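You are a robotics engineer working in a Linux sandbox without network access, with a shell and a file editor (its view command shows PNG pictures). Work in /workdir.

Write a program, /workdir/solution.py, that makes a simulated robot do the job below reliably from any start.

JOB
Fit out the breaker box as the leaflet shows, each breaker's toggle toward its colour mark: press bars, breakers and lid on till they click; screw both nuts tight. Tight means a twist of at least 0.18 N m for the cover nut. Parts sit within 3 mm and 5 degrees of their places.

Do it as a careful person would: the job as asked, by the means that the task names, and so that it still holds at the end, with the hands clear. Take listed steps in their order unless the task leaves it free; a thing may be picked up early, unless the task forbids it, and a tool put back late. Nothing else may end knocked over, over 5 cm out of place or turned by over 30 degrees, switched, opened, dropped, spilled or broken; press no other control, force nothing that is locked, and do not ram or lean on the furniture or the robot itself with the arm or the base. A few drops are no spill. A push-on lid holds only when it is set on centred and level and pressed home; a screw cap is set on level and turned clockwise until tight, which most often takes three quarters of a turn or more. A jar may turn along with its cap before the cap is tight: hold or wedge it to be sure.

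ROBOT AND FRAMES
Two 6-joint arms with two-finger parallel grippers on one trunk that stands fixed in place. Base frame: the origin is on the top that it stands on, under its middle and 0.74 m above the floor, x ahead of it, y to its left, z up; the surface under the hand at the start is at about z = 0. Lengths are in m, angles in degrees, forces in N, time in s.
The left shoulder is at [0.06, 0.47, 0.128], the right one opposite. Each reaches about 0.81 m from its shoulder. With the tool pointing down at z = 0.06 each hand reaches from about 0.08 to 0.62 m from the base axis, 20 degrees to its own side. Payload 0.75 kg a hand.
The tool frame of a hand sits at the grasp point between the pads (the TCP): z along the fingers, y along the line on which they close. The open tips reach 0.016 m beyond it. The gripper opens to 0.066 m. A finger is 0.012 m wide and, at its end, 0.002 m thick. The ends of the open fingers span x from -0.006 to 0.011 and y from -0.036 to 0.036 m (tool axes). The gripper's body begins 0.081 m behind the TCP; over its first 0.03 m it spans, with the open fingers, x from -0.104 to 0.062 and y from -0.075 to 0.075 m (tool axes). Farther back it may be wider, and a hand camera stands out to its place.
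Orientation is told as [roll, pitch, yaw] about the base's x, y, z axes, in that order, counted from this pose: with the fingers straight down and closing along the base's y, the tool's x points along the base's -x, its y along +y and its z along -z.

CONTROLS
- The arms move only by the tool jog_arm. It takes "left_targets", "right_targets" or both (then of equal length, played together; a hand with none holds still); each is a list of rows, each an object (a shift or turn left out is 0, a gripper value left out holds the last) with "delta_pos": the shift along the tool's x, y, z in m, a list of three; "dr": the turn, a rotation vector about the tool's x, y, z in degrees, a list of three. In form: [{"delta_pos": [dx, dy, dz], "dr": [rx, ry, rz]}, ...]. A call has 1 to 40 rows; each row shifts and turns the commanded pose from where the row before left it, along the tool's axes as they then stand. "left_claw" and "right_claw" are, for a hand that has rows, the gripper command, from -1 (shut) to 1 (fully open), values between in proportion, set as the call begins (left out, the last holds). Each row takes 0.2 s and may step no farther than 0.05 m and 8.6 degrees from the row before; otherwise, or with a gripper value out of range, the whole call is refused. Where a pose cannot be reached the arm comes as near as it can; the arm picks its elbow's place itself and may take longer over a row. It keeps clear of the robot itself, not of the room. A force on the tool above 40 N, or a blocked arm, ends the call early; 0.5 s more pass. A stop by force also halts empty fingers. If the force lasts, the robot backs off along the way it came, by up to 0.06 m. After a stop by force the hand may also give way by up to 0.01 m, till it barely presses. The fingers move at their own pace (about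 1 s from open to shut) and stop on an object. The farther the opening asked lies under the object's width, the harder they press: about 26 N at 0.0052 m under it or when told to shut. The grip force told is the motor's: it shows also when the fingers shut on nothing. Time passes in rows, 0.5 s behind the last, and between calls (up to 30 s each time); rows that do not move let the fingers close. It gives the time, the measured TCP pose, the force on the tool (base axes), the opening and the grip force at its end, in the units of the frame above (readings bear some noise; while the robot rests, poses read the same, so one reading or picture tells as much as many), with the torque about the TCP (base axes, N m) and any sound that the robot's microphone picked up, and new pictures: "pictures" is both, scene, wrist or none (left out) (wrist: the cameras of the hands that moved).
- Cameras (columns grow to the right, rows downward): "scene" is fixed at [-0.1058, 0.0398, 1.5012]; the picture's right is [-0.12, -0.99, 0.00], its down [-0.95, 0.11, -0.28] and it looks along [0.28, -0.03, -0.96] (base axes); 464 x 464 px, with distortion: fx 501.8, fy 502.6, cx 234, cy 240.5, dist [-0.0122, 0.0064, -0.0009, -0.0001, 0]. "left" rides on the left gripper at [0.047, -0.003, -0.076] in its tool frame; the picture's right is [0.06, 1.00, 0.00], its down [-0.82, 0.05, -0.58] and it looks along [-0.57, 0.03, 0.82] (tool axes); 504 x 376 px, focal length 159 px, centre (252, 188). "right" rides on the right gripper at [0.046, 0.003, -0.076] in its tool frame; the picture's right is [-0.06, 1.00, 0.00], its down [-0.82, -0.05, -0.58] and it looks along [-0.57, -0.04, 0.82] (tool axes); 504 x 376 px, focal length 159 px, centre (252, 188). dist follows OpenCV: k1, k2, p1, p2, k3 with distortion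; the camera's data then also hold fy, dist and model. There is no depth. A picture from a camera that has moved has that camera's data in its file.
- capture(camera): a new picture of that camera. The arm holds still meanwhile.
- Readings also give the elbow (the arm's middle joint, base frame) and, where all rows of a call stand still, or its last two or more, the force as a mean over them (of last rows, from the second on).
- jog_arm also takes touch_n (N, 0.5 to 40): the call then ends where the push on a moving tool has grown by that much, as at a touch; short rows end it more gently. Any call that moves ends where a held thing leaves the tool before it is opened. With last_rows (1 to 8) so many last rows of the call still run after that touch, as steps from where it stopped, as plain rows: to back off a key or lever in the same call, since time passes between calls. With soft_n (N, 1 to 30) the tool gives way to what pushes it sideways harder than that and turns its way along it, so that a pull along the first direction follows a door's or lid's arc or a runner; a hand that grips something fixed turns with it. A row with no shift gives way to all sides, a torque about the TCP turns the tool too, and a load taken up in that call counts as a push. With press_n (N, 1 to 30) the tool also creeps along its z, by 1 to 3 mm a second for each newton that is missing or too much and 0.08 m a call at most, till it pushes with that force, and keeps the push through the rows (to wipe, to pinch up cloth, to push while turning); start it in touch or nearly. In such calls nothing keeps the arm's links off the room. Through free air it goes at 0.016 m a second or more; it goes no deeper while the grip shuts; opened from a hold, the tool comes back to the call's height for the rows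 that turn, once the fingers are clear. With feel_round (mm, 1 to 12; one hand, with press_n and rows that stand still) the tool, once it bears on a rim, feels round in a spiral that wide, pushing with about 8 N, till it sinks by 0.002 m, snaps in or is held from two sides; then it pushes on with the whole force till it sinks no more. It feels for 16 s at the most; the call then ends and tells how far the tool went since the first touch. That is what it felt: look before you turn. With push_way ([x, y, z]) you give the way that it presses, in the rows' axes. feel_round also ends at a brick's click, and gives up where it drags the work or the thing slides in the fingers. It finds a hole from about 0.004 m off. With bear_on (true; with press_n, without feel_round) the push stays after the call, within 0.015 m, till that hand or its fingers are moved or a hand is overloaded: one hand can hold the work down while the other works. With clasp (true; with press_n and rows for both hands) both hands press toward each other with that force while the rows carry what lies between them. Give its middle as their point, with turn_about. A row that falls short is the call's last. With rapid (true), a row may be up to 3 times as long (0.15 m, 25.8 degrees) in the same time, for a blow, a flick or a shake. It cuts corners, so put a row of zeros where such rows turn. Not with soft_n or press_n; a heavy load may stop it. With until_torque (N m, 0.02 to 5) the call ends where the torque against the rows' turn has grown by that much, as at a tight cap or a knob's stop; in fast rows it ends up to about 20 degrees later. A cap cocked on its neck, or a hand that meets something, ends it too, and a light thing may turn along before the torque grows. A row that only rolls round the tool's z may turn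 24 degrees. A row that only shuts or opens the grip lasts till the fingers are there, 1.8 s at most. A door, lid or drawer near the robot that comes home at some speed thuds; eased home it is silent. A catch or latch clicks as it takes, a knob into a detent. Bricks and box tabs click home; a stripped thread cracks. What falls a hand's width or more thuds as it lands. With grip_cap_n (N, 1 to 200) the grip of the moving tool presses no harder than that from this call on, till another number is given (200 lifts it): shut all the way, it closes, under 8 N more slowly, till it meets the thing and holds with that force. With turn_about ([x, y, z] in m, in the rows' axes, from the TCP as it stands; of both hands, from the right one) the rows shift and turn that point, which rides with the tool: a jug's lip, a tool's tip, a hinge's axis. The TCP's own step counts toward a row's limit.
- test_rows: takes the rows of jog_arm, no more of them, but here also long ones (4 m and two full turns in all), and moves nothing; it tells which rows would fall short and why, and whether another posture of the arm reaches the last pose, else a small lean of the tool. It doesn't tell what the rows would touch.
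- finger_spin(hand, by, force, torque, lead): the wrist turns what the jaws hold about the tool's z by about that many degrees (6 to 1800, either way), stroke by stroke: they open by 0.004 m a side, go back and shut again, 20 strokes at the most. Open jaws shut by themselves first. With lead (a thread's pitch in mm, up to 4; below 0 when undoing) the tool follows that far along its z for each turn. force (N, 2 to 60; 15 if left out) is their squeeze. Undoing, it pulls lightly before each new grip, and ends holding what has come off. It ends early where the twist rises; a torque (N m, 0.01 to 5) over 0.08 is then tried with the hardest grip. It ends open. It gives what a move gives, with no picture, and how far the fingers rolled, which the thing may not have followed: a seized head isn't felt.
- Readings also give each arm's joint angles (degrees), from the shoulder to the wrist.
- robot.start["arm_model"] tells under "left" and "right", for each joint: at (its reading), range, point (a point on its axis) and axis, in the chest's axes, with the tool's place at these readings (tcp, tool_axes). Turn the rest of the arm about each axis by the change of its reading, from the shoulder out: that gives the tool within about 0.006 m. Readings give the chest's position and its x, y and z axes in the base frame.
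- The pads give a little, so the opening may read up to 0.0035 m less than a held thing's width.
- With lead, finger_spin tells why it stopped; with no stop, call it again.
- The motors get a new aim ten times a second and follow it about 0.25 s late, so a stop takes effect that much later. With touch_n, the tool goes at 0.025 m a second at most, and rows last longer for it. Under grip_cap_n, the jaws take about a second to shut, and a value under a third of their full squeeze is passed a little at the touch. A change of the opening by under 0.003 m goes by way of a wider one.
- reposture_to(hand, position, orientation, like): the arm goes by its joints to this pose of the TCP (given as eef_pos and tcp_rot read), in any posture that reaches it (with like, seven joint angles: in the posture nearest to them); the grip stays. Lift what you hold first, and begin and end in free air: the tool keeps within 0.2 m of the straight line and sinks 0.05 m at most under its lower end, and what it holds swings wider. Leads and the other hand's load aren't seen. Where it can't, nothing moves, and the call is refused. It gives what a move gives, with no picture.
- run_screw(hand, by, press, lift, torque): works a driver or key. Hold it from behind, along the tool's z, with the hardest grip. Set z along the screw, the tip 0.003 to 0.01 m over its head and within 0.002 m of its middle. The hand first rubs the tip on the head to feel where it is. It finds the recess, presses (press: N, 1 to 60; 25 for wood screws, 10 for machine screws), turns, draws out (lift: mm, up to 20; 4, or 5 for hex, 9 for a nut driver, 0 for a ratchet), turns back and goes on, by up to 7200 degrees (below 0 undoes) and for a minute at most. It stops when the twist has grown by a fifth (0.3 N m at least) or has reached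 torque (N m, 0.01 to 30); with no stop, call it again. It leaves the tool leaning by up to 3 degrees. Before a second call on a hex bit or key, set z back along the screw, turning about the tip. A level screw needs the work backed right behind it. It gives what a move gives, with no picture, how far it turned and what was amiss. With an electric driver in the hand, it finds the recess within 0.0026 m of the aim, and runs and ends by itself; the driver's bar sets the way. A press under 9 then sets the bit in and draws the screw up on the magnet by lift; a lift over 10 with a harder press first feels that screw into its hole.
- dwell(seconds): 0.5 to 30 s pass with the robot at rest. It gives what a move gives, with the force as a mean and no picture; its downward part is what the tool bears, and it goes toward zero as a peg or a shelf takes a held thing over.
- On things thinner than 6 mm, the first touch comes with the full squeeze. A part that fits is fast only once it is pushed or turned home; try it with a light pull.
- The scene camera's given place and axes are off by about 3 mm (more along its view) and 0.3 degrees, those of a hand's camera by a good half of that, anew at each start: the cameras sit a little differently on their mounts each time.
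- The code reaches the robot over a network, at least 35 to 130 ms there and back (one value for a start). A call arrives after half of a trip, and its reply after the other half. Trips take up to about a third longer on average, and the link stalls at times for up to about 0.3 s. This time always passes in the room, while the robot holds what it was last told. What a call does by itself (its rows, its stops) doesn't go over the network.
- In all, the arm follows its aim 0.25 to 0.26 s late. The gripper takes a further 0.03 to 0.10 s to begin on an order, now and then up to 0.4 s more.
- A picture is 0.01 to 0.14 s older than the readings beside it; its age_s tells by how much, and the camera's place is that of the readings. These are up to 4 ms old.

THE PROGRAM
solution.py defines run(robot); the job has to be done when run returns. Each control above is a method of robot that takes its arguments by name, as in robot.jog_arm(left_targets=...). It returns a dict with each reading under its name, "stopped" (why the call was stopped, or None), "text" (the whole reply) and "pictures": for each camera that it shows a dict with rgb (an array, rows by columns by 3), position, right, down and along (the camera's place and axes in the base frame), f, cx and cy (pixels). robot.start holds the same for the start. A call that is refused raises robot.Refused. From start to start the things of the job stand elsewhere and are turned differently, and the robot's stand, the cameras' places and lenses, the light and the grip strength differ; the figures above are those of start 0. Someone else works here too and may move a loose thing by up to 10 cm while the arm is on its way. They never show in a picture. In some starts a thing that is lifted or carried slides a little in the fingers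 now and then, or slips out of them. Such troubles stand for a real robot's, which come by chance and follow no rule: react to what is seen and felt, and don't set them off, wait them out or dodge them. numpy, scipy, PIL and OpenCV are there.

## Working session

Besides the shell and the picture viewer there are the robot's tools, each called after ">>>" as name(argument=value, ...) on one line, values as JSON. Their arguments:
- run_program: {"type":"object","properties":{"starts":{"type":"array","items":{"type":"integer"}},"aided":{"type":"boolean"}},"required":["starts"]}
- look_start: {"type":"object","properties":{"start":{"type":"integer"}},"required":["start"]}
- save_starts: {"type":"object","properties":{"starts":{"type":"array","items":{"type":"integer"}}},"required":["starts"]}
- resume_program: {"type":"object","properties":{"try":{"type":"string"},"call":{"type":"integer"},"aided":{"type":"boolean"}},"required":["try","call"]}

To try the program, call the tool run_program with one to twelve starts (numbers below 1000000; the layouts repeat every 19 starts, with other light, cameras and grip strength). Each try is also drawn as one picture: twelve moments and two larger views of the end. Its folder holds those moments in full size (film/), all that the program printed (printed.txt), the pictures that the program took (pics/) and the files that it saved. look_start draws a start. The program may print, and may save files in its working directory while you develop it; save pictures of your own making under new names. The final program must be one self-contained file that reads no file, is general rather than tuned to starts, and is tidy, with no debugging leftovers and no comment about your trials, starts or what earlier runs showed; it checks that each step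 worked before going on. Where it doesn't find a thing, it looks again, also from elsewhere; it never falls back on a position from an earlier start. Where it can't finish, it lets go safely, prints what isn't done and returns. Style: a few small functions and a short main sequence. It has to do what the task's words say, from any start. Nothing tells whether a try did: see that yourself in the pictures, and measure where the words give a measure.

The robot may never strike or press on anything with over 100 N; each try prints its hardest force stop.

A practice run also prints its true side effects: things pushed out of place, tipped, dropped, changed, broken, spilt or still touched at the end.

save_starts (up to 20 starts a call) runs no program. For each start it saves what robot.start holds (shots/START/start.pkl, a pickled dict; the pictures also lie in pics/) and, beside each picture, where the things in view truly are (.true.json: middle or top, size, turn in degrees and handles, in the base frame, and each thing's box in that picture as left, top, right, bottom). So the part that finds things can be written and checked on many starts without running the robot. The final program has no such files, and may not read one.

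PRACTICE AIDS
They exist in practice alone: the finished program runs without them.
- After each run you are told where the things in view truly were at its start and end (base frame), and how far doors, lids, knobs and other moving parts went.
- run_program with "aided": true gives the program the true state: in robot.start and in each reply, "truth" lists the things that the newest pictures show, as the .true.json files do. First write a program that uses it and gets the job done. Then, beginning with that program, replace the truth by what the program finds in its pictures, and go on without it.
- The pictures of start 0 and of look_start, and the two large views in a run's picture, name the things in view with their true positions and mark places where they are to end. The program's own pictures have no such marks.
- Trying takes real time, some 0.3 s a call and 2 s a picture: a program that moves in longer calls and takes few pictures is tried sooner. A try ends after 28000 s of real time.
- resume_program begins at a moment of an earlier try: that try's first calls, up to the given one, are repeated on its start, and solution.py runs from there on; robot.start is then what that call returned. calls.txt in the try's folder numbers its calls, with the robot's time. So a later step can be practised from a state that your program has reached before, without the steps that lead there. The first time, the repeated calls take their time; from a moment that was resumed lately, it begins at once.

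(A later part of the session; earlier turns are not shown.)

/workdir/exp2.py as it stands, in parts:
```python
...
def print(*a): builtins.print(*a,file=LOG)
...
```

>>> run_program(starts=[0,1,2,3,4,5], aided=true)

```text
start 0: the program ran to its end; ended at 364 s after 291 calls; force stops 0; side effects: none; picture: runs/013_start0/film.png
truly, at the start (base frame, m): busbar comb middle [0.46, -0.025, 0.024], turned -90.0 degrees; breaker box cover middle [0.341, 0.36, 0.045], turned -10.0 degrees; earth terminal bar middle [0.416, -0.047, 0.021], turned -117.0 degrees; neutral terminal bar middle [0.405, 0.057, 0.021], turned 18.0 degrees; main breaker block middle [0.459, -0.467, 0.043], turned -11.0 degrees; twenty amp breaker middle [0.395, -0.24, 0.046], turned -90.0 degrees; ten amp breaker middle [0.25, -0.36, 0.046], turned -90.0 degrees; sixteen amp breaker middle [0.25, -0.24, 0.046], turned -90.0 degrees; sixteen amp breaker middle [0.395, -0.36, 0.046], turned -90.0 degrees; twenty amp breaker middle [0.25, -0.42, 0.046], turned -90.0 degrees; ten amp breaker middle [0.395, -0.3, 0.046], turned -90.0 degrees; sixteen amp breaker middle [0.25, -0.3, 0.046], turned -90.0 degrees; cover nut middle [0.485, -0.225, 0.019], turned -66.0 degrees; cover nut middle [0.169, -0.26, 0.019], turned 153.0 degrees; window lid middle [0.384, 0.186, 0.021], turned -9.0 degrees; breaker box back middle [0.265, -0.025, 0.052], turned -90.0 degrees
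truly, at the end (base frame, m): busbar comb middle [0.305, -0.023, 0.064], turned -90.0 degrees; breaker box cover middle [0.341, 0.36, 0.045], turned -10.0 degrees; earth terminal bar middle [0.416, -0.047, 0.021], turned -117.0 degrees; neutral terminal bar middle [0.405, 0.057, 0.021], turned 18.0 degrees; main breaker block middle [0.264, 0.04, 0.054], turned -90.0 degrees; twenty amp breaker middle [0.264, 0.013, 0.054], turned -90.0 degrees; ten amp breaker middle [0.264, -0.006, 0.054], turned -90.0 degrees; sixteen amp breaker middle [0.264, -0.024, 0.054], turned -90.0 degrees; sixteen amp breaker middle [0.264, -0.042, 0.054], turned -90.0 degrees; twenty amp breaker middle [0.265, -0.06, 0.055], turned -90.0 degrees; ten amp breaker middle [0.265, -0.078, 0.054], turned -90.0 degrees; sixteen amp breaker middle [0.264, -0.097, 0.054], turned -90.0 degrees; cover nut middle [0.485, -0.225, 0.019], turned -66.0 degrees; cover nut middle [0.169, -0.26, 0.019], turned 153.0 degrees; window lid middle [0.384, 0.186, 0.021], turned -9.0 degrees; breaker box back middle [0.264, -0.024, 0.052], turned -90.0 degrees

start 1: the program ran to its end; ended at 416 s after 206 calls; force stops 0; side effects: none; picture: runs/013_start1/film.png
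truly, at the start (base frame, m): busbar comb middle [0.51, -0.075, 0.024], turned -90.0 degrees; breaker box cover middle [0.302, 0.326, 0.045], turned 27.0 degrees; earth terminal bar middle [0.453, -0.103, 0.021], turned -134.0 degrees; neutral terminal bar middle [0.482, -0.029, 0.021], turned -78.0 degrees; main breaker block middle [0.335, -0.622, 0.037], turned 48.0 degrees; twenty amp breaker middle [0.445, -0.29, 0.046], turned -90.0 degrees; ten amp breaker middle [0.3, -0.41, 0.046], turned -90.0 degrees; sixteen amp breaker middle [0.3, -0.29, 0.046], turned -90.0 degrees; sixteen amp breaker middle [0.445, -0.41, 0.046], turned -90.0 degrees; twenty amp breaker middle [0.3, -0.47, 0.046], turned -90.0 degrees; ten amp breaker middle [0.445, -0.35, 0.046], turned -90.0 degrees; sixteen amp breaker middle [0.3, -0.35, 0.046], turned -90.0 degrees; cover nut middle [0.494, 0.131, 0.019], turned 61.0 degrees; cover nut middle [0.47, -0.25, 0.019], turned 132.0 degrees; window lid middle [0.375, 0.137, 0.021], turned 0.0 degrees; breaker box back middle [0.315, -0.075, 0.052], turned -90.0 degrees
truly, at the end (base frame, m): busbar comb middle [0.51, -0.075, 0.024], turned -90.0 degrees; breaker box cover middle [0.314, -0.074, 0.059], turned -90.0 degrees; main breaker block middle [0.335, -0.622, 0.037], turned 48.0 degrees; twenty amp breaker middle [0.445, -0.29, 0.046], turned -90.0 degrees; ten amp breaker middle [0.3, -0.41, 0.046], turned -90.0 degrees; sixteen amp breaker middle [0.3, -0.29, 0.046], turned -90.0 degrees; sixteen amp breaker middle [0.445, -0.41, 0.046], turned -90.0 degrees; twenty amp breaker middle [0.3, -0.47, 0.046], turned -90.0 degrees; ten amp breaker middle [0.445, -0.35, 0.046], turned -90.0 degrees; sixteen amp breaker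 middle [0.3, -0.35, 0.046], turned -90.0 degrees; cover nut middle [0.314, 0.05, 0.096], turned 18.0 degrees; cover nut middle [0.316, -0.2, 0.096], turned -32.0 degrees; window lid middle [0.314, -0.074, 0.099], turned 90.0 degrees; breaker box back middle [0.315, -0.075, 0.052], turned -90.0 degrees; breaker box work board middle [0.375, -0.075, 0.01], turned -90.0 degrees; breaker box leaflet middle [0.673, -0.031, 0.133], turned -92.0 degrees

start 2: the program ran to its end; ended at 361 s after 312 calls; force stops 0; side effects: none; picture: runs/013_start2/film.png
truly, at the start (base frame, m): busbar comb middle [0.51, 0.025, 0.024], turned -90.0 degrees; breaker box cover middle [0.362, 0.44, 0.045], turned 177.0 degrees; earth terminal bar middle [0.482, -0.043, 0.021], turned 92.0 degrees; neutral terminal bar middle [0.532, 0.156, 0.021], turned -18.0 degrees; main breaker block middle [0.504, -0.408, 0.046], turned -43.0 degrees; twenty amp breaker middle [0.445, -0.19, 0.046], turned -90.0 degrees; ten amp breaker middle [0.3, -0.31, 0.046], turned -90.0 degrees; sixteen amp breaker middle [0.3, -0.19, 0.046], turned -90.0 degrees; sixteen amp breaker middle [0.445, -0.31, 0.046], turned -90.0 degrees; twenty amp breaker middle [0.3, -0.37, 0.046], turned -90.0 degrees; ten amp breaker middle [0.445, -0.25, 0.046], turned -90.0 degrees; sixteen amp breaker middle [0.3, -0.25, 0.046], turned -90.0 degrees; cover nut middle [0.507, 0.203, 0.019], turned -90.0 degrees; cover nut middle [0.48, -0.149, 0.019], turned 41.0 degrees; window lid middle [0.375, 0.237, 0.021], turned 0.0 degrees; breaker box back middle [0.315, 0.025, 0.052], turned -90.0 degrees
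truly, at the end (base frame, m): busbar comb middle [0.356, 0.027, 0.064], turned -90.0 degrees; breaker box cover middle [0.362, 0.44, 0.045], turned 177.0 degrees; earth terminal bar middle [0.482, -0.043, 0.021], turned 92.0 degrees; neutral terminal bar middle [0.532, 0.156, 0.021], turned -17.0 degrees; main breaker block middle [0.315, 0.089, 0.054], turned -90.0 degrees; twenty amp breaker middle [0.315, 0.062, 0.054], turned -90.0 degrees; ten amp breaker middle [0.315, 0.044, 0.054], turned -90.0 degrees; sixteen amp breaker middle [0.315, 0.026, 0.054], turned -90.0 degrees; sixteen amp breaker middle [0.315, 0.008, 0.054], turned -90.0 degrees; twenty amp breaker middle [0.315, -0.011, 0.054], turned -90.0 degrees; ten amp breaker middle [0.316, -0.029, 0.055], turned -90.0 degrees; sixteen amp breaker middle [0.315, -0.047, 0.054], turned -90.0 degrees; cover nut middle [0.507, 0.203, 0.019], turned -89.0 degrees; cover nut middle [0.48, -0.149, 0.019], turned 41.0 degrees; window lid middle [0.375, 0.237, 0.021], turned 0.0 degrees; breaker box back middle [0.315, 0.026, 0.052], turned -90.0 degrees

start 3: the program ran to its end; ended at 485 s after 387 calls; force stops 0; side effects: none; picture: runs/013_start3/film.png
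truly, at the start (base frame, m): busbar comb middle [0.51, 0.025, 0.024], turned -90.0 degrees; breaker box cover middle [0.369, 0.443, 0.045], turned -139.0 degrees; earth terminal bar middle [0.546, -0.241, 0.021], turned -22.0 degrees; neutral terminal bar middle [0.474, 0.15, 0.021], turned 83.0 degrees; main breaker block middle [0.202, -0.282, 0.046], turned 0.0 degrees; twenty amp breaker middle [0.445, -0.19, 0.046], turned -90.0 degrees; ten amp breaker middle [0.3, -0.31, 0.046], turned -90.0 degrees; sixteen amp breaker middle [0.3, -0.19, 0.046], turned -90.0 degrees; sixteen amp breaker middle [0.445, -0.31, 0.046], turned -90.0 degrees; twenty amp breaker middle [0.3, -0.37, 0.046], turned -90.0 degrees; ten amp breaker middle [0.445, -0.25, 0.046], turned -90.0 degrees; sixteen amp breaker middle [0.3, -0.25, 0.046], turned -90.0 degrees; cover nut middle [0.521, 0.229, 0.019], turned 174.0 degrees; cover nut middle [0.535, -0.351, 0.019], turned 43.0 degrees; window lid middle [0.375, 0.237, 0.021], turned 0.0 degrees; breaker box back middle [0.315, 0.025, 0.052], turned -90.0 degrees
truly, at the end (base frame, m): busbar comb middle [0.512, 0.018, 0.024], turned -90.0 degrees; breaker box cover middle [0.317, 0.018, 0.059], turned 90.0 degrees; main breaker block middle [0.204, -0.289, 0.046], turned 0.0 degrees; twenty amp breaker middle [0.447, -0.197, 0.046], turned -90.0 degrees; ten amp breaker middle [0.302, -0.317, 0.046], turned -90.0 degrees; sixteen amp breaker middle [0.302, -0.197, 0.046], turned -90.0 degrees; sixteen amp breaker middle [0.447, -0.317, 0.046], turned -90.0 degrees; twenty amp breaker middle [0.302, -0.377, 0.046], turned -90.0 degrees; ten amp breaker middle [0.447, -0.257, 0.046], turned -90.0 degrees; sixteen amp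 breaker middle [0.302, -0.257, 0.046], turned -90.0 degrees; cover nut middle [0.493, 0.266, 0.019], turned 174.0 degrees; cover nut middle [0.332, -0.093, 0.091], turned -169.0 degrees; window lid middle [0.317, 0.023, 0.103], turned -90.0 degrees; breaker box back middle [0.317, 0.018, 0.052], turned -90.0 degrees; breaker box work board middle [0.377, 0.018, 0.01], turned -90.0 degrees; breaker box leaflet middle [0.677, 0.014, 0.133], turned -91.0 degrees

start 4: the program ran to its end; ended at 550 s after 277 calls; force stops 0; side effects: none; picture: runs/013_start4/film.png
truly, at the start (base frame, m): busbar comb middle [0.46, 0.075, 0.024], turned -90.0 degrees; breaker box cover middle [0.356, 0.519, 0.045], turned 5.0 degrees; earth terminal bar middle [0.523, -0.198, 0.017], turned -31.0 degrees; neutral terminal bar middle [0.439, 0.289, 0.021], turned -61.0 degrees; main breaker block middle [0.347, -0.415, 0.042], turned -15.0 degrees; twenty amp breaker middle [0.395, -0.14, 0.046], turned -90.0 degrees; ten amp breaker middle [0.25, -0.26, 0.046], turned -90.0 degrees; sixteen amp breaker middle [0.25, -0.14, 0.046], turned -90.0 degrees; sixteen amp breaker middle [0.395, -0.26, 0.046], turned -90.0 degrees; twenty amp breaker middle [0.25, -0.32, 0.046], turned -90.0 degrees; ten amp breaker middle [0.395, -0.2, 0.046], turned -90.0 degrees; sixteen amp breaker middle [0.25, -0.2, 0.046], turned -90.0 degrees; cover nut middle [0.468, 0.192, 0.019], turned -125.0 degrees; cover nut middle [0.382, 0.18, 0.019], turned -152.0 degrees; window lid middle [0.287, 0.303, 0.021], turned -180.0 degrees; breaker box back middle [0.265, 0.075, 0.052], turned -90.0 degrees
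truly, at the end (base frame, m): busbar comb middle [0.46, 0.075, 0.024], turned -90.0 degrees; breaker box cover middle [0.265, 0.075, 0.059], turned -90.0 degrees; main breaker block middle [0.347, -0.416, 0.042], turned -14.0 degrees; twenty amp breaker middle [0.395, -0.14, 0.046], turned -90.0 degrees; ten amp breaker middle [0.25, -0.26, 0.046], turned -90.0 degrees; sixteen amp breaker middle [0.25, -0.14, 0.046], turned -90.0 degrees; sixteen amp breaker middle [0.395, -0.26, 0.046], turned -90.0 degrees; twenty amp breaker middle [0.25, -0.32, 0.046], turned -90.0 degrees; ten amp breaker middle [0.395, -0.2, 0.046], turned -90.0 degrees; sixteen amp breaker middle [0.25, -0.2, 0.046], turned -90.0 degrees; cover nut middle [0.264, -0.05, 0.096], turned -21.0 degrees; window lid middle [0.265, 0.075, 0.099], turned 90.0 degrees; breaker box back middle [0.265, 0.075, 0.052], turned -90.0 degrees; breaker box work board middle [0.325, 0.075, 0.01], turned -90.0 degrees; breaker box leaflet middle [0.623, 0.127, 0.133], turned -88.0 degrees

start 5: the program ran to its end; ended at 417 s after 275 calls; force stops 0; side effects: none; picture: runs/013_start5/film.png
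truly, at the start (base frame, m): busbar comb middle [0.46, 0.075, 0.024], turned -90.0 degrees; breaker box cover middle [0.428, 0.459, 0.044], turned -4.0 degrees; earth terminal bar middle [0.427, -0.101, 0.021], turned -174.0 degrees; neutral terminal bar middle [0.406, -0.051, 0.021], turned 107.0 degrees; main breaker block middle [0.264, -0.47, 0.037], turned -92.0 degrees; twenty amp breaker middle [0.395, -0.14, 0.046], turned -90.0 degrees; ten amp breaker middle [0.25, -0.26, 0.046], turned -90.0 degrees; sixteen amp breaker middle [0.25, -0.14, 0.046], turned -90.0 degrees; sixteen amp breaker middle [0.395, -0.26, 0.046], turned -90.0 degrees; twenty amp breaker middle [0.25, -0.32, 0.046], turned -90.0 degrees; ten amp breaker middle [0.395, -0.2, 0.046], turned -90.0 degrees; sixteen amp breaker middle [0.25, -0.2, 0.046], turned -90.0 degrees; cover nut middle [0.494, 0.004, 0.019], turned -24.0 degrees; cover nut middle [0.474, -0.157, 0.019], turned 18.0 degrees; window lid middle [0.325, 0.287, 0.021], turned 0.0 degrees; breaker box work board middle [0.325, 0.075, 0.01], turned -90.0 degrees
truly, at the end (base frame, m): busbar comb middle [0.46, 0.075, 0.024], turned -90.0 degrees; breaker box cover middle [0.264, 0.076, 0.059], turned -90.0 degrees; main breaker block middle [0.264, -0.47, 0.037], turned -92.0 degrees; twenty amp breaker middle [0.395, -0.138, 0.046], turned -85.0 degrees; ten amp breaker middle [0.25, -0.26, 0.046], turned -90.0 degrees; sixteen amp breaker middle [0.25, -0.14, 0.046], turned -90.0 degrees; sixteen amp breaker middle [0.395, -0.26, 0.046], turned -90.0 degrees; twenty amp breaker middle [0.25, -0.32, 0.046], turned -90.0 degrees; ten amp breaker middle [0.395, -0.2, 0.046], turned -90.0 degrees; sixteen amp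 breaker middle [0.25, -0.2, 0.046], turned -90.0 degrees; cover nut middle [0.264, 0.201, 0.096], turned -173.0 degrees; cover nut middle [0.264, -0.049, 0.096], turned 150.0 degrees; window lid middle [0.264, 0.076, 0.099], turned -90.0 degrees; breaker box back middle [0.264, 0.076, 0.052], turned -90.0 degrees; breaker box work board middle [0.325, 0.075, 0.01], turned -90.0 degrees; breaker box leaflet middle [0.62, 0.075, 0.133], turned -90.0 degrees
```

```bash
cd /workdir; for s in 1 5; do echo "== $s"; sed -n '/earth terminal/,$p' runs/013_start$s/log.txt | grep -vE "^   box|dump|shut|lifted" | cut -c1-420; done
```

```text
== 1
earth terminal bar plan right cost 1.5 lean -5 width 0.012 yaw 90
   fit 0.43 n204 [-0.  -1.3 -1.2] [ 0.3 -0.5  0. ]
   at [-1.  -1.2 -4. ] [-0.2  0.5 -0. ]
   held 0.31 n191 [0.4 0.  0.2] [-0.1  0.4 -0.1]
   held 0.35 n195 [-0.1 -0.1 -0.1] [-0.   0.1  0. ]
   held 0.34 n194 [-0. -0. -0.] [-0. -0.  0.]
    peck 0 0 [-0.   0.6  5.6] [ 0.   0.2 -0.1] -> [-0.7 -0.4  1.7] [ 0.1 -0.1 -0. ] [2. 4. 4.]
    down [-0.8 -0.   1.4] [ 0.3 -0.   0.1] [-1. -1.  4.]
    push 10 [-0.5  0.   0.6] [-0.1 -0.1 -0. ] [-3. -6.  7.]
    push 15 [-0.6  0.2  0.5] [0.  0.1 0. ] [ 1.  1. 17.]
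    push 20 [-0.7  0.2  0.4] [ 0.2 -0.1 -0. ] [ 0.  3. 21.]
    push 25 [-0.8  0.2  0.5] [ 0.1 -0.  -0. ] [-1. -0. 20.]
    push 30 [-0.8  0.2  0.4] [-0.2  0.1  0. ] [-2. -3. 20.]
   seated 0.48 [-0.3 -0.1  0.1] [-0.1  0.5  0.3]
   truth [ 0. -1.] [0.013, 0.037] -90.0 0 OK
neutral terminal bar plan right cost 4.1 lean 20 width 0.056 yaw 180
   fit 0.43 n192 [ 0.5 -2.1  0.2] [ 0.2  0.7 -0.5]
   at [ 2.7  0.4 -1.4] [ 0.1 -0.4 -0.4]
   held 0.23 n243 [-0.8  0.  -0.7] [-0.3  1.5  0.1]
   held 0.26 n245 [-0.1 -0.2 -0.2] [ 0.  -0.  -0.2]
   held 0.24 n243 [-0. -0. -0.] [ 0.  -0.1 -0.1]
    peck 0 0 [-0.9  0.7  6.6] [0.  0.3 0.2] -> [-1.2  0.6  2.5] [0.4 0.1 0.1] [-0.  3.  4.]
      ** heard snap t115.7
    down [-0.5  1.   0.7] [ 0.4 -0.1  0. ] [-2. -7.  6.]
   seated 0.38 [0.  0.4 0.1] [-0.1 -0.2 -0.1]
   truth [ 0. -1.] [0.013, 0.037] -90.0 0 OK
breaker box cover plan left cost 1.1 lean 20 width 0.0524 yaw 90
   fit 0.86 n990 [-0.8  0.5 -0.9] [0.  0.1 0. ]
   at [-0.5 -0.4  1.3] [-0.4 -0.2  0. ]
   held 0.82 n1180 [1.1 1.2 0. ] [ 0.1 -0.1 -0.3]
   held 0.76 n1181 [-0.   0.1 -0. ] [ 0.  0. -0.]
   held 0.76 n1178 [-0.  0. -0.] [ 0.  0. -0.]
    peck 0 0 [-0.8  2.4 18.6] [0.4 0.2 0.1] -> [-1.5  1.5 13.4] [ 0.3  0.3 -0. ] [ 1. -2.  1.]
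    down [-1.8  1.1  0.5] [-0.3 -0.   0.1] [  7. -10.   6.]
    push 8 [-2.   1.5  0.5] [0.1 0.1 0.1] [-5.  7.  2.]
   seated 0.80 [-1.5  1.9  0.2] [ 0.1  0.1 -0. ]
   truth [-2.  2.] [0.023, 0.096] -90.0 0 OK
cover nut plan left cost 3.7 lean 0 width 0.025 yaw -60
   fit 0.44 n70 [-0.1  1.1 -0.3] [-0.4 -1.2 -0.2]
   at [-0.6  0.4  0.5] [-0.1  0.1  0.2]
   held 0.45 n73 [-0.7 -0.5  0.1] [ 0.7 -0.2  0. ]
   held 0.42 n71 [ 0.2 -0.2  0.1] [0.1 0.  0. ]
   held 0.43 n71 [ 0.1 -0.   0.1] [ 0. -0.  0.]
    peck 0 1 [-0.4  0.1 18.7] [-0.1 -0.   0.3] -> [ 0.4 -0.8  9.6] [-0.1 -0.   0. ] [ 1. -1.  4.]
    down [ 0.6 -1.5  6.8] [-0.6 -0.4 -0. ] [ 1. -1. 20.]
    push 5 [ 1.3 -2.1  6.7] [-0.5 -0.4 -0.1] [-8. 16. 10.]
    spin [ 3.4 -5.6 16.3] [  -0.7    2.5 -172.3] clock: 254.5 | left_eef_pos: [0.3166, 0.05, 0.113] | left_tcp_rot: [-2.5, -1.2, 125.0] | left_ft_force: [1.1, -0.2, 1.9] | left_torque: [0.13, 0.27, 0.03] | left_finger_gap: 0.0237 | left_gripper_force: 12.8 | left_joint angles: [59.6, 29.7, 0.0, 69.3, -2.4, 82.3, -175.2] | left_elbow: [0.1608, 0.2969, 0.3592] | right_eef_pos: [0.2523, -0.4487, 0.2069] | right_tcp_rot:
   seated 0.59 [-1.5  1.   2.1] [-1.  -0.1 -0.3]
   truth [-1.  0.] [0.086, 0.106] 18.0 0 OK
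cover nut plan right cost 3.6 lean 0 width 0.025 yaw 30
   fit 0.37 n76 [-1.2 -1.7 -0.3] [ 0.7 -0.1  0.2]
   at [ 0.5 -0.4 -0.6] [ 0.1 -0.2 -0.2]
   held 0.38 n75 [ 1.5  0.8 -0.9] [-0.8  0.6 -0. ]
   held 0.38 n77 [-0.1  0.  -0.1] [-0.   0.1 -0. ]
   held 0.41 n77 [-0.1 -0.  -0. ] [-0.   0.1 -0. ]
    peck 0 1 [-0.2 -0.4 15.7] [-0.1  0.1  0.2] -> [ 0.6  0.4 11.5] [ 0.1  0.1 -0.2] [-0.  0.  3.]
    down [0.1 0.2 6.6] [ 0.   0.  -0.2] [-6. -4. 21.]
    push 5 [0.8 0.7 4.7] [ 0.4 -0.2  0.3] [-1.  1. 21.]
    spin [ 7.2  9.1 -2.5] [  -4.     0.3 -156.6] clock: 370.6 | left_eef_pos: [0.2535, 0.4565, 0.2011] | left_tcp_rot: [1.0, 0.3, -2.9] | left_ft_force: [0.2, -0.2, 0.2] | left_mean force: [0.29, 0.06, 0.01] | left_torque: [-0.01, -0.01, 0.01] | left_finger_gap: 0.0659 | left_gripper_force: 0.0 | left_joint angles: [5.0, -31.2, 0.0, 124.0, -0.9, 87.5, 2.1] | left_elbow: [-0.0439, 0.479, 0.4148] | right_eef_pos: [0.31
   seated 0.49 [-0.1 -1.6  2.6] [ 1.  -0.3 -0.1]
   truth [1. 0.] [0.086, 0.106] -32.0 0 OK
window lid plan left cost 1.5 lean 25 width 0.012 yaw 90
   fit 0.27 n490 [-0.6 -0.2 -0.8] [ 0.1 -0.7  0. ]
   at [-0.9  0.5  3.6] [-0.1  0.1  0. ]
   held 0.52 n425 [ 0.9 -0.2  0.5] [ 0.1  0.8 -0.2]
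   held 0.69 n432 [-0.   0.2 -0.1] [-0.2  0.   0.1]
   held 0.66 n431 [-0.  0. -0.] [-0. -0.  0.]
    peck 0 1 [0.  0.5 7.4] [ 0.4  0.6 -0.1] -> [-0.3  0.5  1.8] [-0.1  0.2 -0. ] [ 4. -7.  8.]
    down [-0.2  0.3  1.7] [-0.4  0.1  0.1] [ 5. -4. 13.]
    push 10 [-0.2  0.2  1.7] [-0.1  0.2  0.1] [-3.  9. 10.]
      ** heard snap t409.8
    push 15 [-0.2  0.7  0.7] [-0.1  0.2  0.1] [ 2. -2. 22.]
   seated 0.71 [-0.8  1.3  1.5] [ 0.4 -0.   0.3]
   truth [-1.  1.] [0.088, 0.111] 90.0 0 OK
== 5
earth terminal bar plan right cost 4.7 lean -20 width 0.012 yaw 90
   fit 0.47 n200 [-0.6 -0.9 -0.3] [-0.2  0.1 -0.4]
   at [-0.  -0.1 -0.7] [-0.3  0.1  0.4]
   held 0.45 n168 [-0.9 -0.3 -0.5] [-0.   0.7  0.3]
   held 0.34 n164 [-0.1  0.1 -0.1] [-0.2  0.1  0.2]
   held 0.34 n165 [ 0.  0. -0.] [-0.1  0.1  0.1]
    peck 0 0 [-0.1  0.   8.1] [-0.1  0.1  0.3] -> [0.2 0.8 2.2] [ 0.4 -0.1  0. ] [1. 2. 3.]
    down [0.1 1.5 1.9] [ 0.1 -0.  -0. ] [ -2. -13.  -1.]
      ** heard snap t81.9
    push 10 [-0.   1.5  0.1] [-0.1  0.1  0.1] [ -2. -10.  11.]
   seated 0.56 [-0.   0.   0.1] [-0.2  0.1  0.1]
   truth [0. 1.] [0.013, 0.037] 90.0 0 OK
neutral terminal bar plan right cost 1.5 lean 0 width 0.012 yaw 90
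   fit 0.51 n209 [ 0.2 -0.3  0.7] [ 0.8 -0.1  0. ]
   at [ 0.3  0.4 -1.6] [ 0.3 -0.2 -0.1]
   held 0.42 n196 [-0.4 -0.1 -1.3] [-1.  -0.4  0.1]
   held 0.31 n195 [-0.  -0.3 -0.3] [-0.1 -0.1  0. ]
   held 0.30 n197 [-0.  -0.1 -0.1] [ 0.  -0.  -0.1]
    peck 0 0 [ 0.2 -1.   7.2] [-0.1  0.1  0. ] -> [0.1 0.7 4.4] [ 0.4 -0.2 -0.2] [ 0.  1. 13.]
      more [-0.   0.6  4.6] [-0.1  0.  -0.2] [ -4. -16.   7.]
   held 0.31 n196 [-0.1 -0.5 -0.3] [ 0.1  0.  -0. ]
    peck 1 1 [ 0.4 -0.2  6.4] [-0.  -0.1  0.1] -> [-0.5 -0.3  1.1] [-0.1  0.  -0.3] [2. 2. 6.]
    down [-0.5 -0.3  1. ] [-0.   0.  -0.1] [ 2.  4. 13.]
    push 10 [-0.5 -0.3  0.9] [0.1 0.  0. ] [ 2.  4. 19.]
    push 15 [-0.4 -0.2  0.9] [ 0.2 -0.1  0. ] [ 1.  0. 21.]
    push 20 [-0.5 -0.2  1. ] [-0.2  0.   0.1] [ -4. -12.  18.]
    push 25 [-0.4 -0.2  1. ] [ 0.4 -0.1 -0.2] [ 0. -2.  8.]
    push 30 [-0.6 -0.2  0.9] [-0.1  0.1 -0.1] [-0. -5. 28.]
   seated 0.44 [-0.1 -0.2  0.1] [ 0.1  0.4 -0.1]
   truth [0. 1.] [0.013, 0.037] -90.0 0 OK
breaker box cover plan left cost 0.1 lean 0 width 0.0524 yaw -90
   fit 0.84 n1112 [-3.2  0.4 -1.1] [-2.3  1.7  0. ]
   at [-0.1 -0.3 -0.8] [-0.2  0.2  0.1]
   held 0.80 n1293 [-0.  -0.2 -0.2] [ 0.1 -0.  -0.1]
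   held 0.76 n1277 [-0. -0.  0.] [-0.  0.  0.]
   held 0.74 n1290 [-0.  0. -0.] [-0.  0.  0.]
    peck 0 1 [-0.3 -0.1 19.1] [-0.2  0.1 -0.4] -> [ 0.1  0.5 13.1] [ 0.1 -0.   0.1] [ 2. -1. -0.]
    down [-0.3  0.5  0.5] [-0.   0.1 -0.3] [ 1. -1. 11.]
    push 8 [-0.4  0.4  0.5] [-0.   0.1 -0.3] [ 1.  1. 14.]
   seated 0.78 [-0.2  0.5  0.3] [-0.  -0.  -0.3]
   truth [0. 1.] [0.023, 0.096] -90.0 0 OK
cover nut plan left cost 11.8 lean 15 width 0.025 yaw 90
   fit 0.26 n66 [ 0.3  1.2 -0.4] [-0.4  0.   0.1]
   at [ 0.7 -0.1  0.2] [-0.1 -0.1  0.3]
   held 0.08 n75 [0.1 0.1 0.3] [-0.2 -0.4  0. ]
   held 0.14 n77 [ 0.3 -0.2 -0. ] [0.  0.1 0. ]
   held 0.11 n78 [ 0.1 -0.1 -0. ] [ 0.  0. -0.]
    peck 0 1 [-0.1 -0.3 16. ] [ 0.2  0.2 -0. ] -> [ 0.8 -1.3 15.5] [-0.4 -0.3  0. ] [-1.  1. 16.]
      more [ 1.4 -1.9 15.3] [-0.6 -0.5  0.1] [ 0.  0. 18.]
   held 0.13 n79 [ 0.3 -0.2 -0. ] [-0.1  0.  -0. ]
    peck 1 1 [-0.1 -0.  17.2] [-0.   0.  -0.1] -> [ 1.1 -1.4 15.2] [-0.8 -0.5 -0. ] [ 2. -2. 13.]
      more [ 1.5 -1.6 15.2] [-0.3 -0.4  0.1] [-5.  5.  4.]
   held 0.13 n80 [0.4 0.1 0. ] [-0.   0.1  0. ]
    peck 2 0 [ 1.  -1.2 17. ] [-0.  -0.1  0.1] -> [ 2.7 -1.8 15.1] [-0.6 -0.4  0.1] [-0.  1. 13.]
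      more [ 3.7 -2.7 15.3] [-0.5 -0.3  0.1] [-6.  5.  9.]
    peck 3 1 [-1.  -0.2 17.2] [-0.2 -0.2  0. ] -> [-1.2 -1.4 15.5] [-0.8 -0.2  0. ] [ 0. -0. 10.]
      more [-1.  -1.6 15.5] [-0.3 -0.3  0.2] [-4.  5.  4.]
    peck 4 1 [ 0.1  0.9 19.1] [-0.1  0.   0.4] -> [ 0.7 -0.5 15.5] [-0.4 -0.4 -0.2] [ 1.  2. 13.]
      more [ 0.9 -0.9 15.4] [-0.5 -0.4  0.1] [-2.  2. 15.]
    peck 5 1 [ 0.5 -1.1 17.5] [ 0.3 -0.1  0.2] -> [ 0.5 -2.7 15.4] [-0.6 -0.2  0.2] [ 2. -0. 16.]
      more [ 1.6 -4.9 15.3] [-0.4 -0.4 -0.1] [-5.  6.  7.]
    peck 6 1 [ 0.8  0.3 17.2] [-0.3 -0.2  0.2] -> [ 1.8 -0.6 15.5] [-0.7 -0.6  0.2] [ 1.  0. 10.]
      more [ 2.3 -1.1 15.7] [-0.7 -0.5  0.2] [-5.  5.  3.]
    peck 7 1 [-0.6 -0.4 18.5] [ 0.  -0.3 -0.1] -> [-1.3 -1.6 15.3] [-0.3 -0.3  0.1] [1. 0. 9.]
      more [-1.2 -1.9 15.1] [-0.4 -0.3  0.2] [-0.  2. 14.]
    peck 8 1 [ 1.2 -0.6 17.6] [-0.1 -0.1 -0. ] -> [ 1.7 -2.2 15.4] [-0.4 -0.4 -0. ] [ 1.  1. 12.]
      more [ 1.9 -2.7 15.4] [-0.5 -0.4  0.1] [-2.  6. 13.]
    peck 9 1 [-0.5  1.  17.5] [-0.  -0.1  0.4] -> [-0.3  0.2 15.5] [-0.5 -0.5  0. ] [ 3. -0. 12.]
      more [-0.3  0.1 15.6] [-0.5 -0.4 -0.2] [-4.  4.  2.]
   seated 0.59 [-1.7 -2.4  1.9] [ 1.  -0.4 -0. ]
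   truth [-1. -1.] [0.086, 0.106] -173.0 0 FAILED
cover nut plan right cost 3.6 lean 0 width 0.025 yaw 0
   fit 0.40 n71 [-0.7 -0.5 -0.4] [ 0.2 -0.8  0.7]
   at [ 0.6  1.1 -1. ] [ 0.3 -0.3  0.2]
   held 0.52 n72 [0.7 0.5 0.5] [-0.6  0.1 -0. ]
   held 0.44 n71 [-0.  -0.1 -0. ] [ 0.   0.2 -0. ]
   held 0.48 n72 [ 0.1 -0.   0. ] [ 0.  0. -0.]
    peck 0 1 [ 0.2  0.5 15.8] [ 0.   0.3 -0. ] -> [ 0.1 -0.4 10. ] [ 0.1  0.1 -0. ] [2. 2. 3.]
    down [0.3 0.2 7.5] [ 0.9 -0.3 -0. ] [-0.  0. 20.]
    push 5 [0.4 0.4 7.5] [ 0.9 -0.3 -0. ] [-3. -8. 12.]
    spin [-2.3  7.5  1.9] [  1.5   0.  -59.5] clock: 380.7 | left_eef_pos: [0.2485, 0.4503, 0.199] | left_tcp_rot: [-0.4, -0.8, -2.2] | left_ft_force: [1.0, -0.4, 0.4] | left_torque: [0.02, 0.0, -0.02] | left_finger_gap: 0.066 | left_gripper_force: 0.2 | left_joint angles: [5.6, -32.9, 0.0, 125.5, 0.4, 86.6, 3.4] | left_elbow: [-0.052, 0.481, 0.4121] | right_eef_pos: [0.264, -0.0455, 0.0975] | right_tcp_rot: [1.7, -0
   seated 0.53 [ 2.8 -0.6  2.8] [ 1.6 -0.1 -0.2]
   truth [1. 1.] [0.086, 0.106] 150.0 0 OK
window lid plan left cost 0.3 lean 0 width 0.012 yaw -90
   fit 0.27 n370 [-0.3  0.8 -2.1] [ 0.1 -0.3 -0.1]
   at [-0.   0.   3.3] [ 0.   0.  -0.1]
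   held 0.41 n383 [-0.1 -0.3  1.3] [-0.   0.3 -0. ]
   held 0.54 n385 [-0.1 -0.3 -0.1] [-0.1  0.3 -0.1]
   held 0.52 n384 [-0. -0. -0.] [ 0.   0.1 -0. ]
    peck 0 1 [0.1 0.4 8.2] [-0.  -0.2 -0.2] -> [-0.1  0.3  2.2] [-0.1 -0.2 -0. ] [ 1. -2.  3.]
      ** heard snap t410.7
    down [0.4 0.3 0.4] [-0.2 -0.3  0.1] [ 3. -4. 14.]
   seated 0.63 [-1.1  0.8  1.7] [ 0.6  0.7 -0. ]
   truth [-1.  1.] [0.088, 0.111] -90.0 0 OK
```

```bash
cd /workdir; for s in 1 3 4 5; do grep -h "spin" runs/013_start$s/log.txt | python -c "
import sys,re
for l in sys.stdin:
    print('S$s',l[:45], '...', l[l.find('chest axes')+70:][:900])
"; done; for s in 3 4; do echo "== $s"; sed -n '/earth terminal/,$p' runs/013_start$s/log.txt | grep -vE "^   box|dump|shut|lifted|held|more|spin" | cut -c1-110 | awk '!/peck [3-9]/'; done
```

```text
S1     spin [ 3.4 -5.6 16.3] [  -0.7    2.5 -172 ... ers rolled: 272.0 | strokes: 7 | stopped: the arm has no room for the strokes {'stopped': 'the arm has no room for the strokes', 'clock': 254.5, 'fingers rolled': 272.0, 'strokes': 7} [{'name': 'cover nut', 'centre': [0.314, 0.05, 0.096], 'size': [0.026, 0.026, 0.02], 'yaw': 18.0, 'tilt': 0, 'foot_top_z': [0.086, 0.106]}, {'name': 'cover nut', 'centre': [0.47, -0.25, 0.019], 'size': [0.026, 0.026, 0.02], 'yaw': 132.0, 'tilt': 0, 'foot_top_z': [0.009, 0.029]}]

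S1     spin [ 7.2  9.1 -2.5] [  -4.     0.3 -156 ... ers rolled: 269.0 | strokes: 5 | stopped: the arm has no room for the strokes {'stopped': 'the arm has no room for the strokes', 'clock': 370.6, 'fingers rolled': 269.0, 'strokes': 5} [{'name': 'cover nut', 'centre': [0.315, 0.05, 0.096], 'size': [0.026, 0.026, 0.02], 'yaw': 18.0, 'tilt': 0, 'foot_top_z': [0.086, 0.106]}, {'name': 'cover nut', 'centre': [0.316, -0.2, 0.096], 'size': [0.026, 0.026, 0.02], 'yaw': -32.0, 'tilt': 0, 'foot_top_z': [0.086, 0.106]}]

S3     spin [-0.3  6.6  3.5] [-0.1  0.1  0. ] cl ... ers rolled: 0.0 | strokes: 0 | stopped: the jaws are shut, and hold nothing {'stopped': 'the jaws are shut, and hold nothing', 'clock': 273.0} [{'name': 'cover nut', 'centre': [0.491, 0.272, 0.019], 'size': [0.026, 0.026, 0.02], 'yaw': 174.0, 'tilt': 0, 'foot_top_z': [0.009, 0.029]}, {'name': 'cover nut', 'centre': [0.535, -0.351, 0.019], 'size': [0.026, 0.026, 0.02], 'yaw': 43.0, 'tilt': 0, 'foot_top_z': [0.009, 0.029]}]

S3     spin [-2.3  0.7 16.8] [-0.5 -0.6 21.6] cl ... ers rolled: 90.0 | strokes: 2 | stopped: the grip shut on nothing {'stopped': 'the grip shut on nothing', 'clock': 402.4, 'fingers rolled': 90.0, 'strokes': 2} [{'name': 'cover nut', 'centre': [0.493, 0.266, 0.019], 'size': [0.026, 0.026, 0.02], 'yaw': 174.0, 'tilt': 0, 'foot_top_z': [0.009, 0.029]}, {'name': 'cover nut', 'centre': [0.334, -0.093, 0.091], 'size': [0.026, 0.026, 0.02], 'yaw': -169.0, 'tilt': 0, 'foot_top_z': [0.081, 0.101]}]

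S4     spin [ 3.2 -2.3  9.1] [ -0.8  -0.8 126.9] ... ers rolled: 387.0 | strokes: 6 {'clock': 310.1, 'fingers rolled': 387.0, 'strokes': 6} [{'name': 'cover nut', 'centre': [0.264, 0.2, 0.095], 'size': [0.026, 0.026, 0.02], 'yaw': -102.0, 'tilt': 0, 'foot_top_z': [0.085, 0.105]}, {'name': 'cover nut', 'centre': [0.382, 0.18, 0.019], 'size': [0.026, 0.026, 0.02], 'yaw': -152.0, 'tilt': 0, 'foot_top_z': [0.009, 0.029]}]

S4     spin [ 4.1 -2.9  8.7] [ -1.   -0.6 128.7] ... ers rolled': 540.0, 'strokes': 4} [{'name': 'cover nut', 'centre': [0.265, 0.199, 0.094], 'size': [0.026, 0.026, 0.02], 'yaw': 89.0, 'tilt': 0, 'foot_top_z': [0.084, 0.104]}, {'name': 'cover nut', 'centre': [0.382, 0.18, 0.019], 'size': [0.026, 0.026, 0.02], 'yaw': -152.0, 'tilt': 0, 'foot_top_z': [0.009, 0.029]}]

S4     spin [ 3.2 -2.3  6.6] [ -0.8  -0.6 120.7] ... ers rolled': 540.0, 'strokes': 4} [{'name': 'cover nut', 'centre': [0.264, 0.2, 0.092], 'size': [0.026, 0.026, 0.02], 'yaw': -90.0, 'tilt': 0, 'foot_top_z': [0.082, 0.102]}, {'name': 'cover nut', 'centre': [0.382, 0.18, 0.019], 'size': [0.026, 0.026, 0.02], 'yaw': -152.0, 'tilt': 0, 'foot_top_z': [0.009, 0.029]}]

S4     spin [ 4.5 -3.3  6.6] [ -1.1  -0.4 121.5] ... ers rolled': 540.0, 'strokes': 4} [{'name': 'cover nut', 'centre': [0.264, 0.2, 0.091], 'size': [0.026, 0.026, 0.02], 'yaw': 87.0, 'tilt': 0, 'foot_top_z': [0.081, 0.101]}, {'name': 'cover nut', 'centre': [0.382, 0.18, 0.019], 'size': [0.026, 0.026, 0.02], 'yaw': -152.0, 'tilt': 0, 'foot_top_z': [0.009, 0.029]}]

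S4     spin [ 1.3 -2.7  3.4] [ 0.9 -0.9 53.9] cl ... ers rolled: 283.0 | strokes: 5 | stopped: the arm has no room for the strokes {'stopped': 'the arm has no room for the strokes', 'clock': 506.7, 'fingers rolled': 283.0, 'strokes': 5} [{'name': 'cover nut', 'centre': [0.265, 0.2, 0.091], 'size': [0.026, 0.026, 0.02], 'yaw': 87.0, 'tilt': 0, 'foot_top_z': [0.081, 0.101]}, {'name': 'cover nut', 'centre': [0.264, -0.05, 0.096], 'size': [0.026, 0.026, 0.02], 'yaw': -21.0, 'tilt': 0, 'foot_top_z': [0.086, 0.106]}]

S5     spin [ 3.7  4.1 31.9] [ -0.1  -0.  -64.5] ...  pan, tilt: [1.5, 57.2] | fingers rolled: 61.0 | strokes: 2 | stopped: the grip shut on nothing {'stopped': 'the grip shut on nothing', 'clock': 307.6, 'head pan, tilt': [1.5, 57.2], 'fingers rolled': 61.0, 'strokes': 2} [{'name': 'cover nut', 'centre': [0.264, 0.199, 0.096], 'size': [0.026, 0.026, 0.02], 'yaw': -173.0, 'tilt': 0, 'foot_top_z': [0.086, 0.106]}, {'name': 'cover nut', 'centre': [0.474, -0.157, 0.019], 'size': [0.026, 0.026, 0.02], 'yaw': 18.0, 'tilt': 0, 'foot_top_z': [0.009, 0.029]}]

S5     spin [-2.3  7.5  1.9] [  1.5   0.  -59.5] ...  pan, tilt: [1.5, 57.2] | fingers rolled: 96.0 | strokes: 5 | stopped: the arm has no room for the strokes {'stopped': 'the arm has no room for the strokes', 'clock': 380.7, 'head pan, tilt': [1.5, 57.2], 'fingers rolled': 96.0, 'strokes': 5} [{'name': 'cover nut', 'centre': [0.266, 0.201, 0.096], 'size': [0.026, 0.026, 0.02], 'yaw': -173.0, 'tilt': 0, 'foot_top_z': [0.086, 0.106]}, {'name': 'cover nut', 'centre': [0.266, -0.049, 0.096], 'size': [0.026, 0.026, 0.02], 'yaw': 150.0, 'tilt': 0, 'foot_top_z': [0.086, 0.106]}]

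== 3
earth terminal bar plan right cost 1.8 lean -10 width 0.012 yaw 90
   fit 0.43 n213 [ 0.1 -0.8 -0.3] [-0.2 -0.4  0.3]
   at [-1.6 -0.5 -3.5] [-0.1  0.5  0.1]
    peck 0 0 [ 0.2 -0.4  4.8] [ 0. -0. -0.] -> [-0.5 -0.6  1.2] [ 0.1 -0.  -0. ] [-2. -4.  1.]
    down [-0.3 -0.6  1.1] [ 0.1 -0.  -0. ] [-4. -9.  1.]
    push 10 [-0.3 -0.1 -0.1] [-0.1  0.1  0.3] [ -4. -12.   8.]
    push 15 [-0.3 -0.1  0.1] [ 0.1 -0.1  0.2] [4. 8. 5.]
      ** heard snap t85.2
    push 20 [-0.2 -0.2 -0.3] [-0.2  0.1  0.1] [-2. -6. 18.]
      ** heard pop t86.4
   seated 0.49 [ 0.  -0.3  0.1] [-0.1  0.3  0.1]
   truth [ 0. -1.] [0.013, 0.037] 90.0 0 OK
neutral terminal bar plan left cost 1.5 lean 0 width 0.012 yaw -90
   fit 0.52 n221 [-0.2 -0.2 -0.2] [0.  0.9 0. ]
   at [-1.  -0.7 -1.1] [-0.1 -0.2  0.1]
    peck 0 1 [0.  0.4 7. ] [0.1 0.  0.1] -> [-0.1  0.5  1. ] [0.1 0.  0.1] [ 2. -4.  4.]
      ** heard snap t124.8
    down [ 0.2  0.1 -0.2] [-0.1  0.   0.1] [ 2. -5.  9.]
   seated 0.49 [-0.3 -0.3 -0.1] [0.4 0.5 0.1]
   truth [0. 0.] [0.013, 0.037] 90.0 0 OK
breaker box cover plan left cost 0.1 lean 0 width 0.0524 yaw -90
   fit 0.85 n1097 [ 0.1 -0.7  0.5] [-0.2 -0.1 -0.1]
   at [-0.  -1.  -0.2] [ 0.2 -0.4  0. ]
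    peck 0 1 [ 0.7  0.2 18.5] [ 0.3 -0.2  0. ] -> [-0.8  0.4 14.2] [ 0.1  0.2 -0.1] [-1. -1. -1.]
    down [0.3 0.  0.3] [-0.   0.   0.1] [ 3. -4. 10.]
    push 8 [ 0.3 -0.1  0.2] [-0.1  0.   0.1] [ 0.  2. 11.]
   seated 0.78 [0.1 0.  0.5] [0.1 0.  0. ]
   truth [0. 0.] [0.023, 0.096] 90.0 0 OK
cover nut plan left cost 3.6 lean 0 width 0.025 yaw 0
   fit 0.00 n74 [ 0.  0. -0.] [-0.  0. -0.]
   at [ 1.   0.7 -1.2] [ 0.3 -0.1  0.1]
    peck 0 0 [ 0.1 -0.7 17.6] [-0.6  0.  -0.2] -> [-1.1  1.1 14.8] [-0.   0.1  0.2] [ 3. -1. 13.]
    peck 1 1 [ 0.5 -0.1 19.4] [-0.  -0.2 -0.2] -> [ 1.1 -1.6 14.6] [-0.2 -0.2  0.1] [ 2. -2. 15.]
    peck 2 1 [ 0.5  0.3 17.1] [ 0.1  0.2 -0.1] -> [ 1.  -0.9 15.1] [-0.3 -0.1 -0. ] [-0.  2. 13.]
    down [-0.8  4.5  7.3] [-0.1 -0.3 -0.2] [-2.  3. 21.]
    push 5 [0.  6.2 4. ] [-0.1 -0.1  0.2] [-0.  0. 10.]
   seated 0.08 [ 0.8  2.  -0. ] [-0.4  0.2 -0. ]
   truth [178. 116.] [0.009, 0.029] 174.0 0 OK
cover nut plan right cost 3.6 lean 0 width 0.025 yaw 0
   fit 0.44 n63 [ 0.3 -6.3 -0.1] [ 1.8  0.1 -0. ]
   at [-2.  -1.2 -1.5] [ 0.   0.2 -0.1]
    peck 0 1 [-0.1  0.2 15.8] [0.1 0.3 0.3] -> [ 1.1  0.  14.8] [ 0.3 -0.  -0.1] [ 2.  2. 13.]
    peck 1 1 [ 0.2 -0.2 17.8] [ 0.2 -0.1  0.1] -> [ 0.6  0.1 14.6] [ 0.2 -0.3  0.1] [ 1. -1.  5.]
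    peck 2 1 [ 0.4  0.1 18.4] [ 0.1 -0.  -0. ] -> [ 1.9  0.  14.8] [ 0.1 -0.3 -0.4] [ 1.  2. 16.]
   seated 0.12 [2.2 1.9 1. ] [-0.5  0.6  0.1]
   truth [19.  7.] [0.081, 0.101] -169.0 0 FAILED
window lid plan left cost 0.3 lean 0 width 0.012 yaw -90
   fit 0.38 n522 [ 2.9 -6.3  0.3] [0.  0.  0.1]
   at [-0.4 -0.4  1.1] [-0.   0.1  0.1]
    peck 0 0 [-0.1 -0.8  9.5] [-0.2  0.   0.1] -> [ 0.6 -0.6  8.5] [-0.2 -0.5 -0.1] [ 4. -6. 15.]
    peck 1 1 [-0.2  0.4  9. ] [ 0.  -0.   0.3] -> [0.1 0.3 8.8] [-0.3 -0.2  0.2] [ 3. -6. 18.]
    peck 2 1 [ 0.5 -0.3  9.5] [0.2 0.  0. ] -> [ 2.3 -0.7  7.5] [-0.7 -0.4 -0.6] [0. 1. 4.]
    down [ 2.2 -1.8  4.9] [-0.5 -0.2  0.4] [-4.  9.  6.]
    push 10 [ 2.5 -2.   4.7] [-0.3 -0.2  0.4] [-6. 13. 12.]
    push 15 [ 2.7 -2.2  4.5] [-0.6 -0.3  0.2] [ 3. -5. 29.]
    push 20 [ 2.5 -2.2  4.4] [-0.3 -0.1  0.2] [-8. 14. 19.]
    push 25 [ 2.5 -2.3  4.3] [-0.3 -0.2  0.2] [ 0. -0. 33.]
    push 30 [ 2.5 -2.3  4.2] [-0.3 -0.2  0.2] [ 2.  0. 37.]
   seated 0.60 [ 2.1 -1.6  4.8] [-2.3 -0.5 -0. ]
   truth [ 2. -2.] [0.087, 0.119] -90.0 3 OK
== 4
earth terminal bar plan right cost 4.0 lean -20 width 0.012 yaw 90
   fit 0.20 n183 [0.7 0.  1.3] [-0.6  1.1  0.8]
   at [-0.6 -0.6 -3.4] [-0.2  0.1 -0.2]
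    peck 0 1 [-0.3 -0.2  5.6] [ 0.1  0.2 -0. ] -> [0.1 0.7 5.4] [ 0.4  0.1 -0. ] [ 2.  4. 10.]
    peck 1 1 [-0.2  0.3  6.9] [0.1 0.  0.3] -> [-0.1  1.6  5.5] [ 0.7 -0.  -0.1] [2. 5. 9.]
    peck 2 0 [ 1.  -0.7  8.1] [-0.   0.2 -0.1] -> [1.2 1.3 5.5] [ 0.4 -0.2 -0. ] [-0. -2.  6.]
   seated 0.42 [-0.1  0.2  0.8] [-0.7  0.4 -0.7]
   truth [-1. -2.] [0.013, 0.043] 90.0 7 FAILED
neutral terminal bar plan left cost 1.5 lean 0 width 0.012 yaw -90
   fit 0.33 n199 [-0.9 -0.   1.3] [-0.4  0.4 -0.2]
   at [ 0.9  0.8 -0.3] [ 0.1  0.2 -0. ]
      ** heard snap t180.7
    peck 0 1 [-0.3 -0.4  5.4] [0.1 0.2 0.1] -> [-0.  -1.2  1. ] [-0.4  0.1 -0.1] [-1.  2.  5.]
   seated 0.41 [-0.1 -0.7 -0.1] [-0.8  0.2  0.1]
   truth [-1.  1.] [0.013, 0.037] -90.0 0 OK
breaker box cover plan left cost 0.1 lean 0 width 0.0524 yaw -90
   fit 0.82 n1117 [-2.2 -0.2  0.1] [-0.   0.1 -0.4]
   at [ 0.4  0.5 -0.2] [-0.1 -0.2  0. ]
    peck 0 1 [ 0.3 -0.4 18.8] [-0.2  0.1 -0.2] -> [-1.2  1.5 14.7] [-0.   0.1  0. ] [-1.  3. -1.]
    down [-1.1  1.3  0.9] [-0.1 -0.  -0. ] [ 2. -4.  3.]
    push 8 [-1.2  1.3  0.5] [-0.   0.1 -0. ] [-2.  7.  6.]
   seated 0.77 [-1.3  1.4  0.7] [0.  0.2 0.1]
   truth [-2.  2.] [0.023, 0.096] -90.0 0 OK
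cover nut plan left cost 3.6 lean 0 width 0.025 yaw 30
   fit 0.42 n77 [-0.4  0.2  0.4] [-1.   0.5  0.8]
   at [-0.3  0.3 -0.7] [-0.1 -0.   0.1]
    peck 0 1 [-0.5  0.2 16.7] [0.1 0.  0.1] -> [-0.1  0.1 10.1] [ 0.1 -0.  -0.5] [-0. -1.  4.]
    down [ 0.6 -0.5  6.4] [-0.5 -0.1 -1.3] [-2.  4. 28.]
    push 5 [ 1.  -0.8  5.9] [-0.7 -0.2 -1.3] [-4.  5. 23.]
   seated 0.50 [-1.3 -0.3  0.1] [-0.2 -0.8 -0.3]
   truth [-1.  0.] [0.081, 0.101] 87.0 0 OK
cover nut plan left cost 5.2 lean 0 width 0.025 yaw 60
   fit 0.36 n73 [-0.4  0.1  0.4] [-0.8  0.1 -0.2]
   at [-0.7  0.6 -2.2] [0.  0.3 0.3]
    peck 0 1 [ 0.2 -0.4 15.7] [ 0.   0.2 -0.3] -> [ 0.6 -0.6 14. ] [-0.2 -0.  -0.1] [  8. -17.   2.]
    down [ 0.9 -1.6  7.7] [-0.3 -0.1  0.2] [  5. -13.   7.]
    push 5 [ 0.7 -1.8  7.5] [-0.5 -0.1 -0.1] [-0. -2. 17.]
   seated 0.59 [-0.2  0.9  0.4] [-0.7 -0.3 -0.1]
   truth [-1.  0.] [0.086, 0.106] -21.0 0 OK
window lid plan left cost 0.3 lean 0 width 0.012 yaw -90
   fit 0.29 n367 [-0.3 -0.2 -1.6] [ 0.1 -0.4  0.4]
   at [ 0.6 -0.4  2.6] [-0.  -0.2  0.2]
    peck 0 1 [ 0.1 -0.5  7.2] [-0.   0.1 -0. ] -> [ 0.2 -0.4  2.5] [-0.1 -0.2 -0.1] [-1. -1.  4.]
    down [ 0.2 -0.6  1.9] [-0.2 -0.2  0.1] [ 1. -2. 12.]
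    push 10 [ 0.3 -0.8  1.7] [ 0.1 -0.1  0.1] [-4.  9. 10.]
      ** heard snap t543.9
    push 15 [ 0.4 -1.   0.7] [ 0.1 -0.1  0.1] [ 0. -2. 25.]
   seated 0.58 [0.5 1.  2.4] [-1.1 -0.1 -0. ]
   truth [0. 0.] [0.088, 0.111] 90.0 0 OK
```

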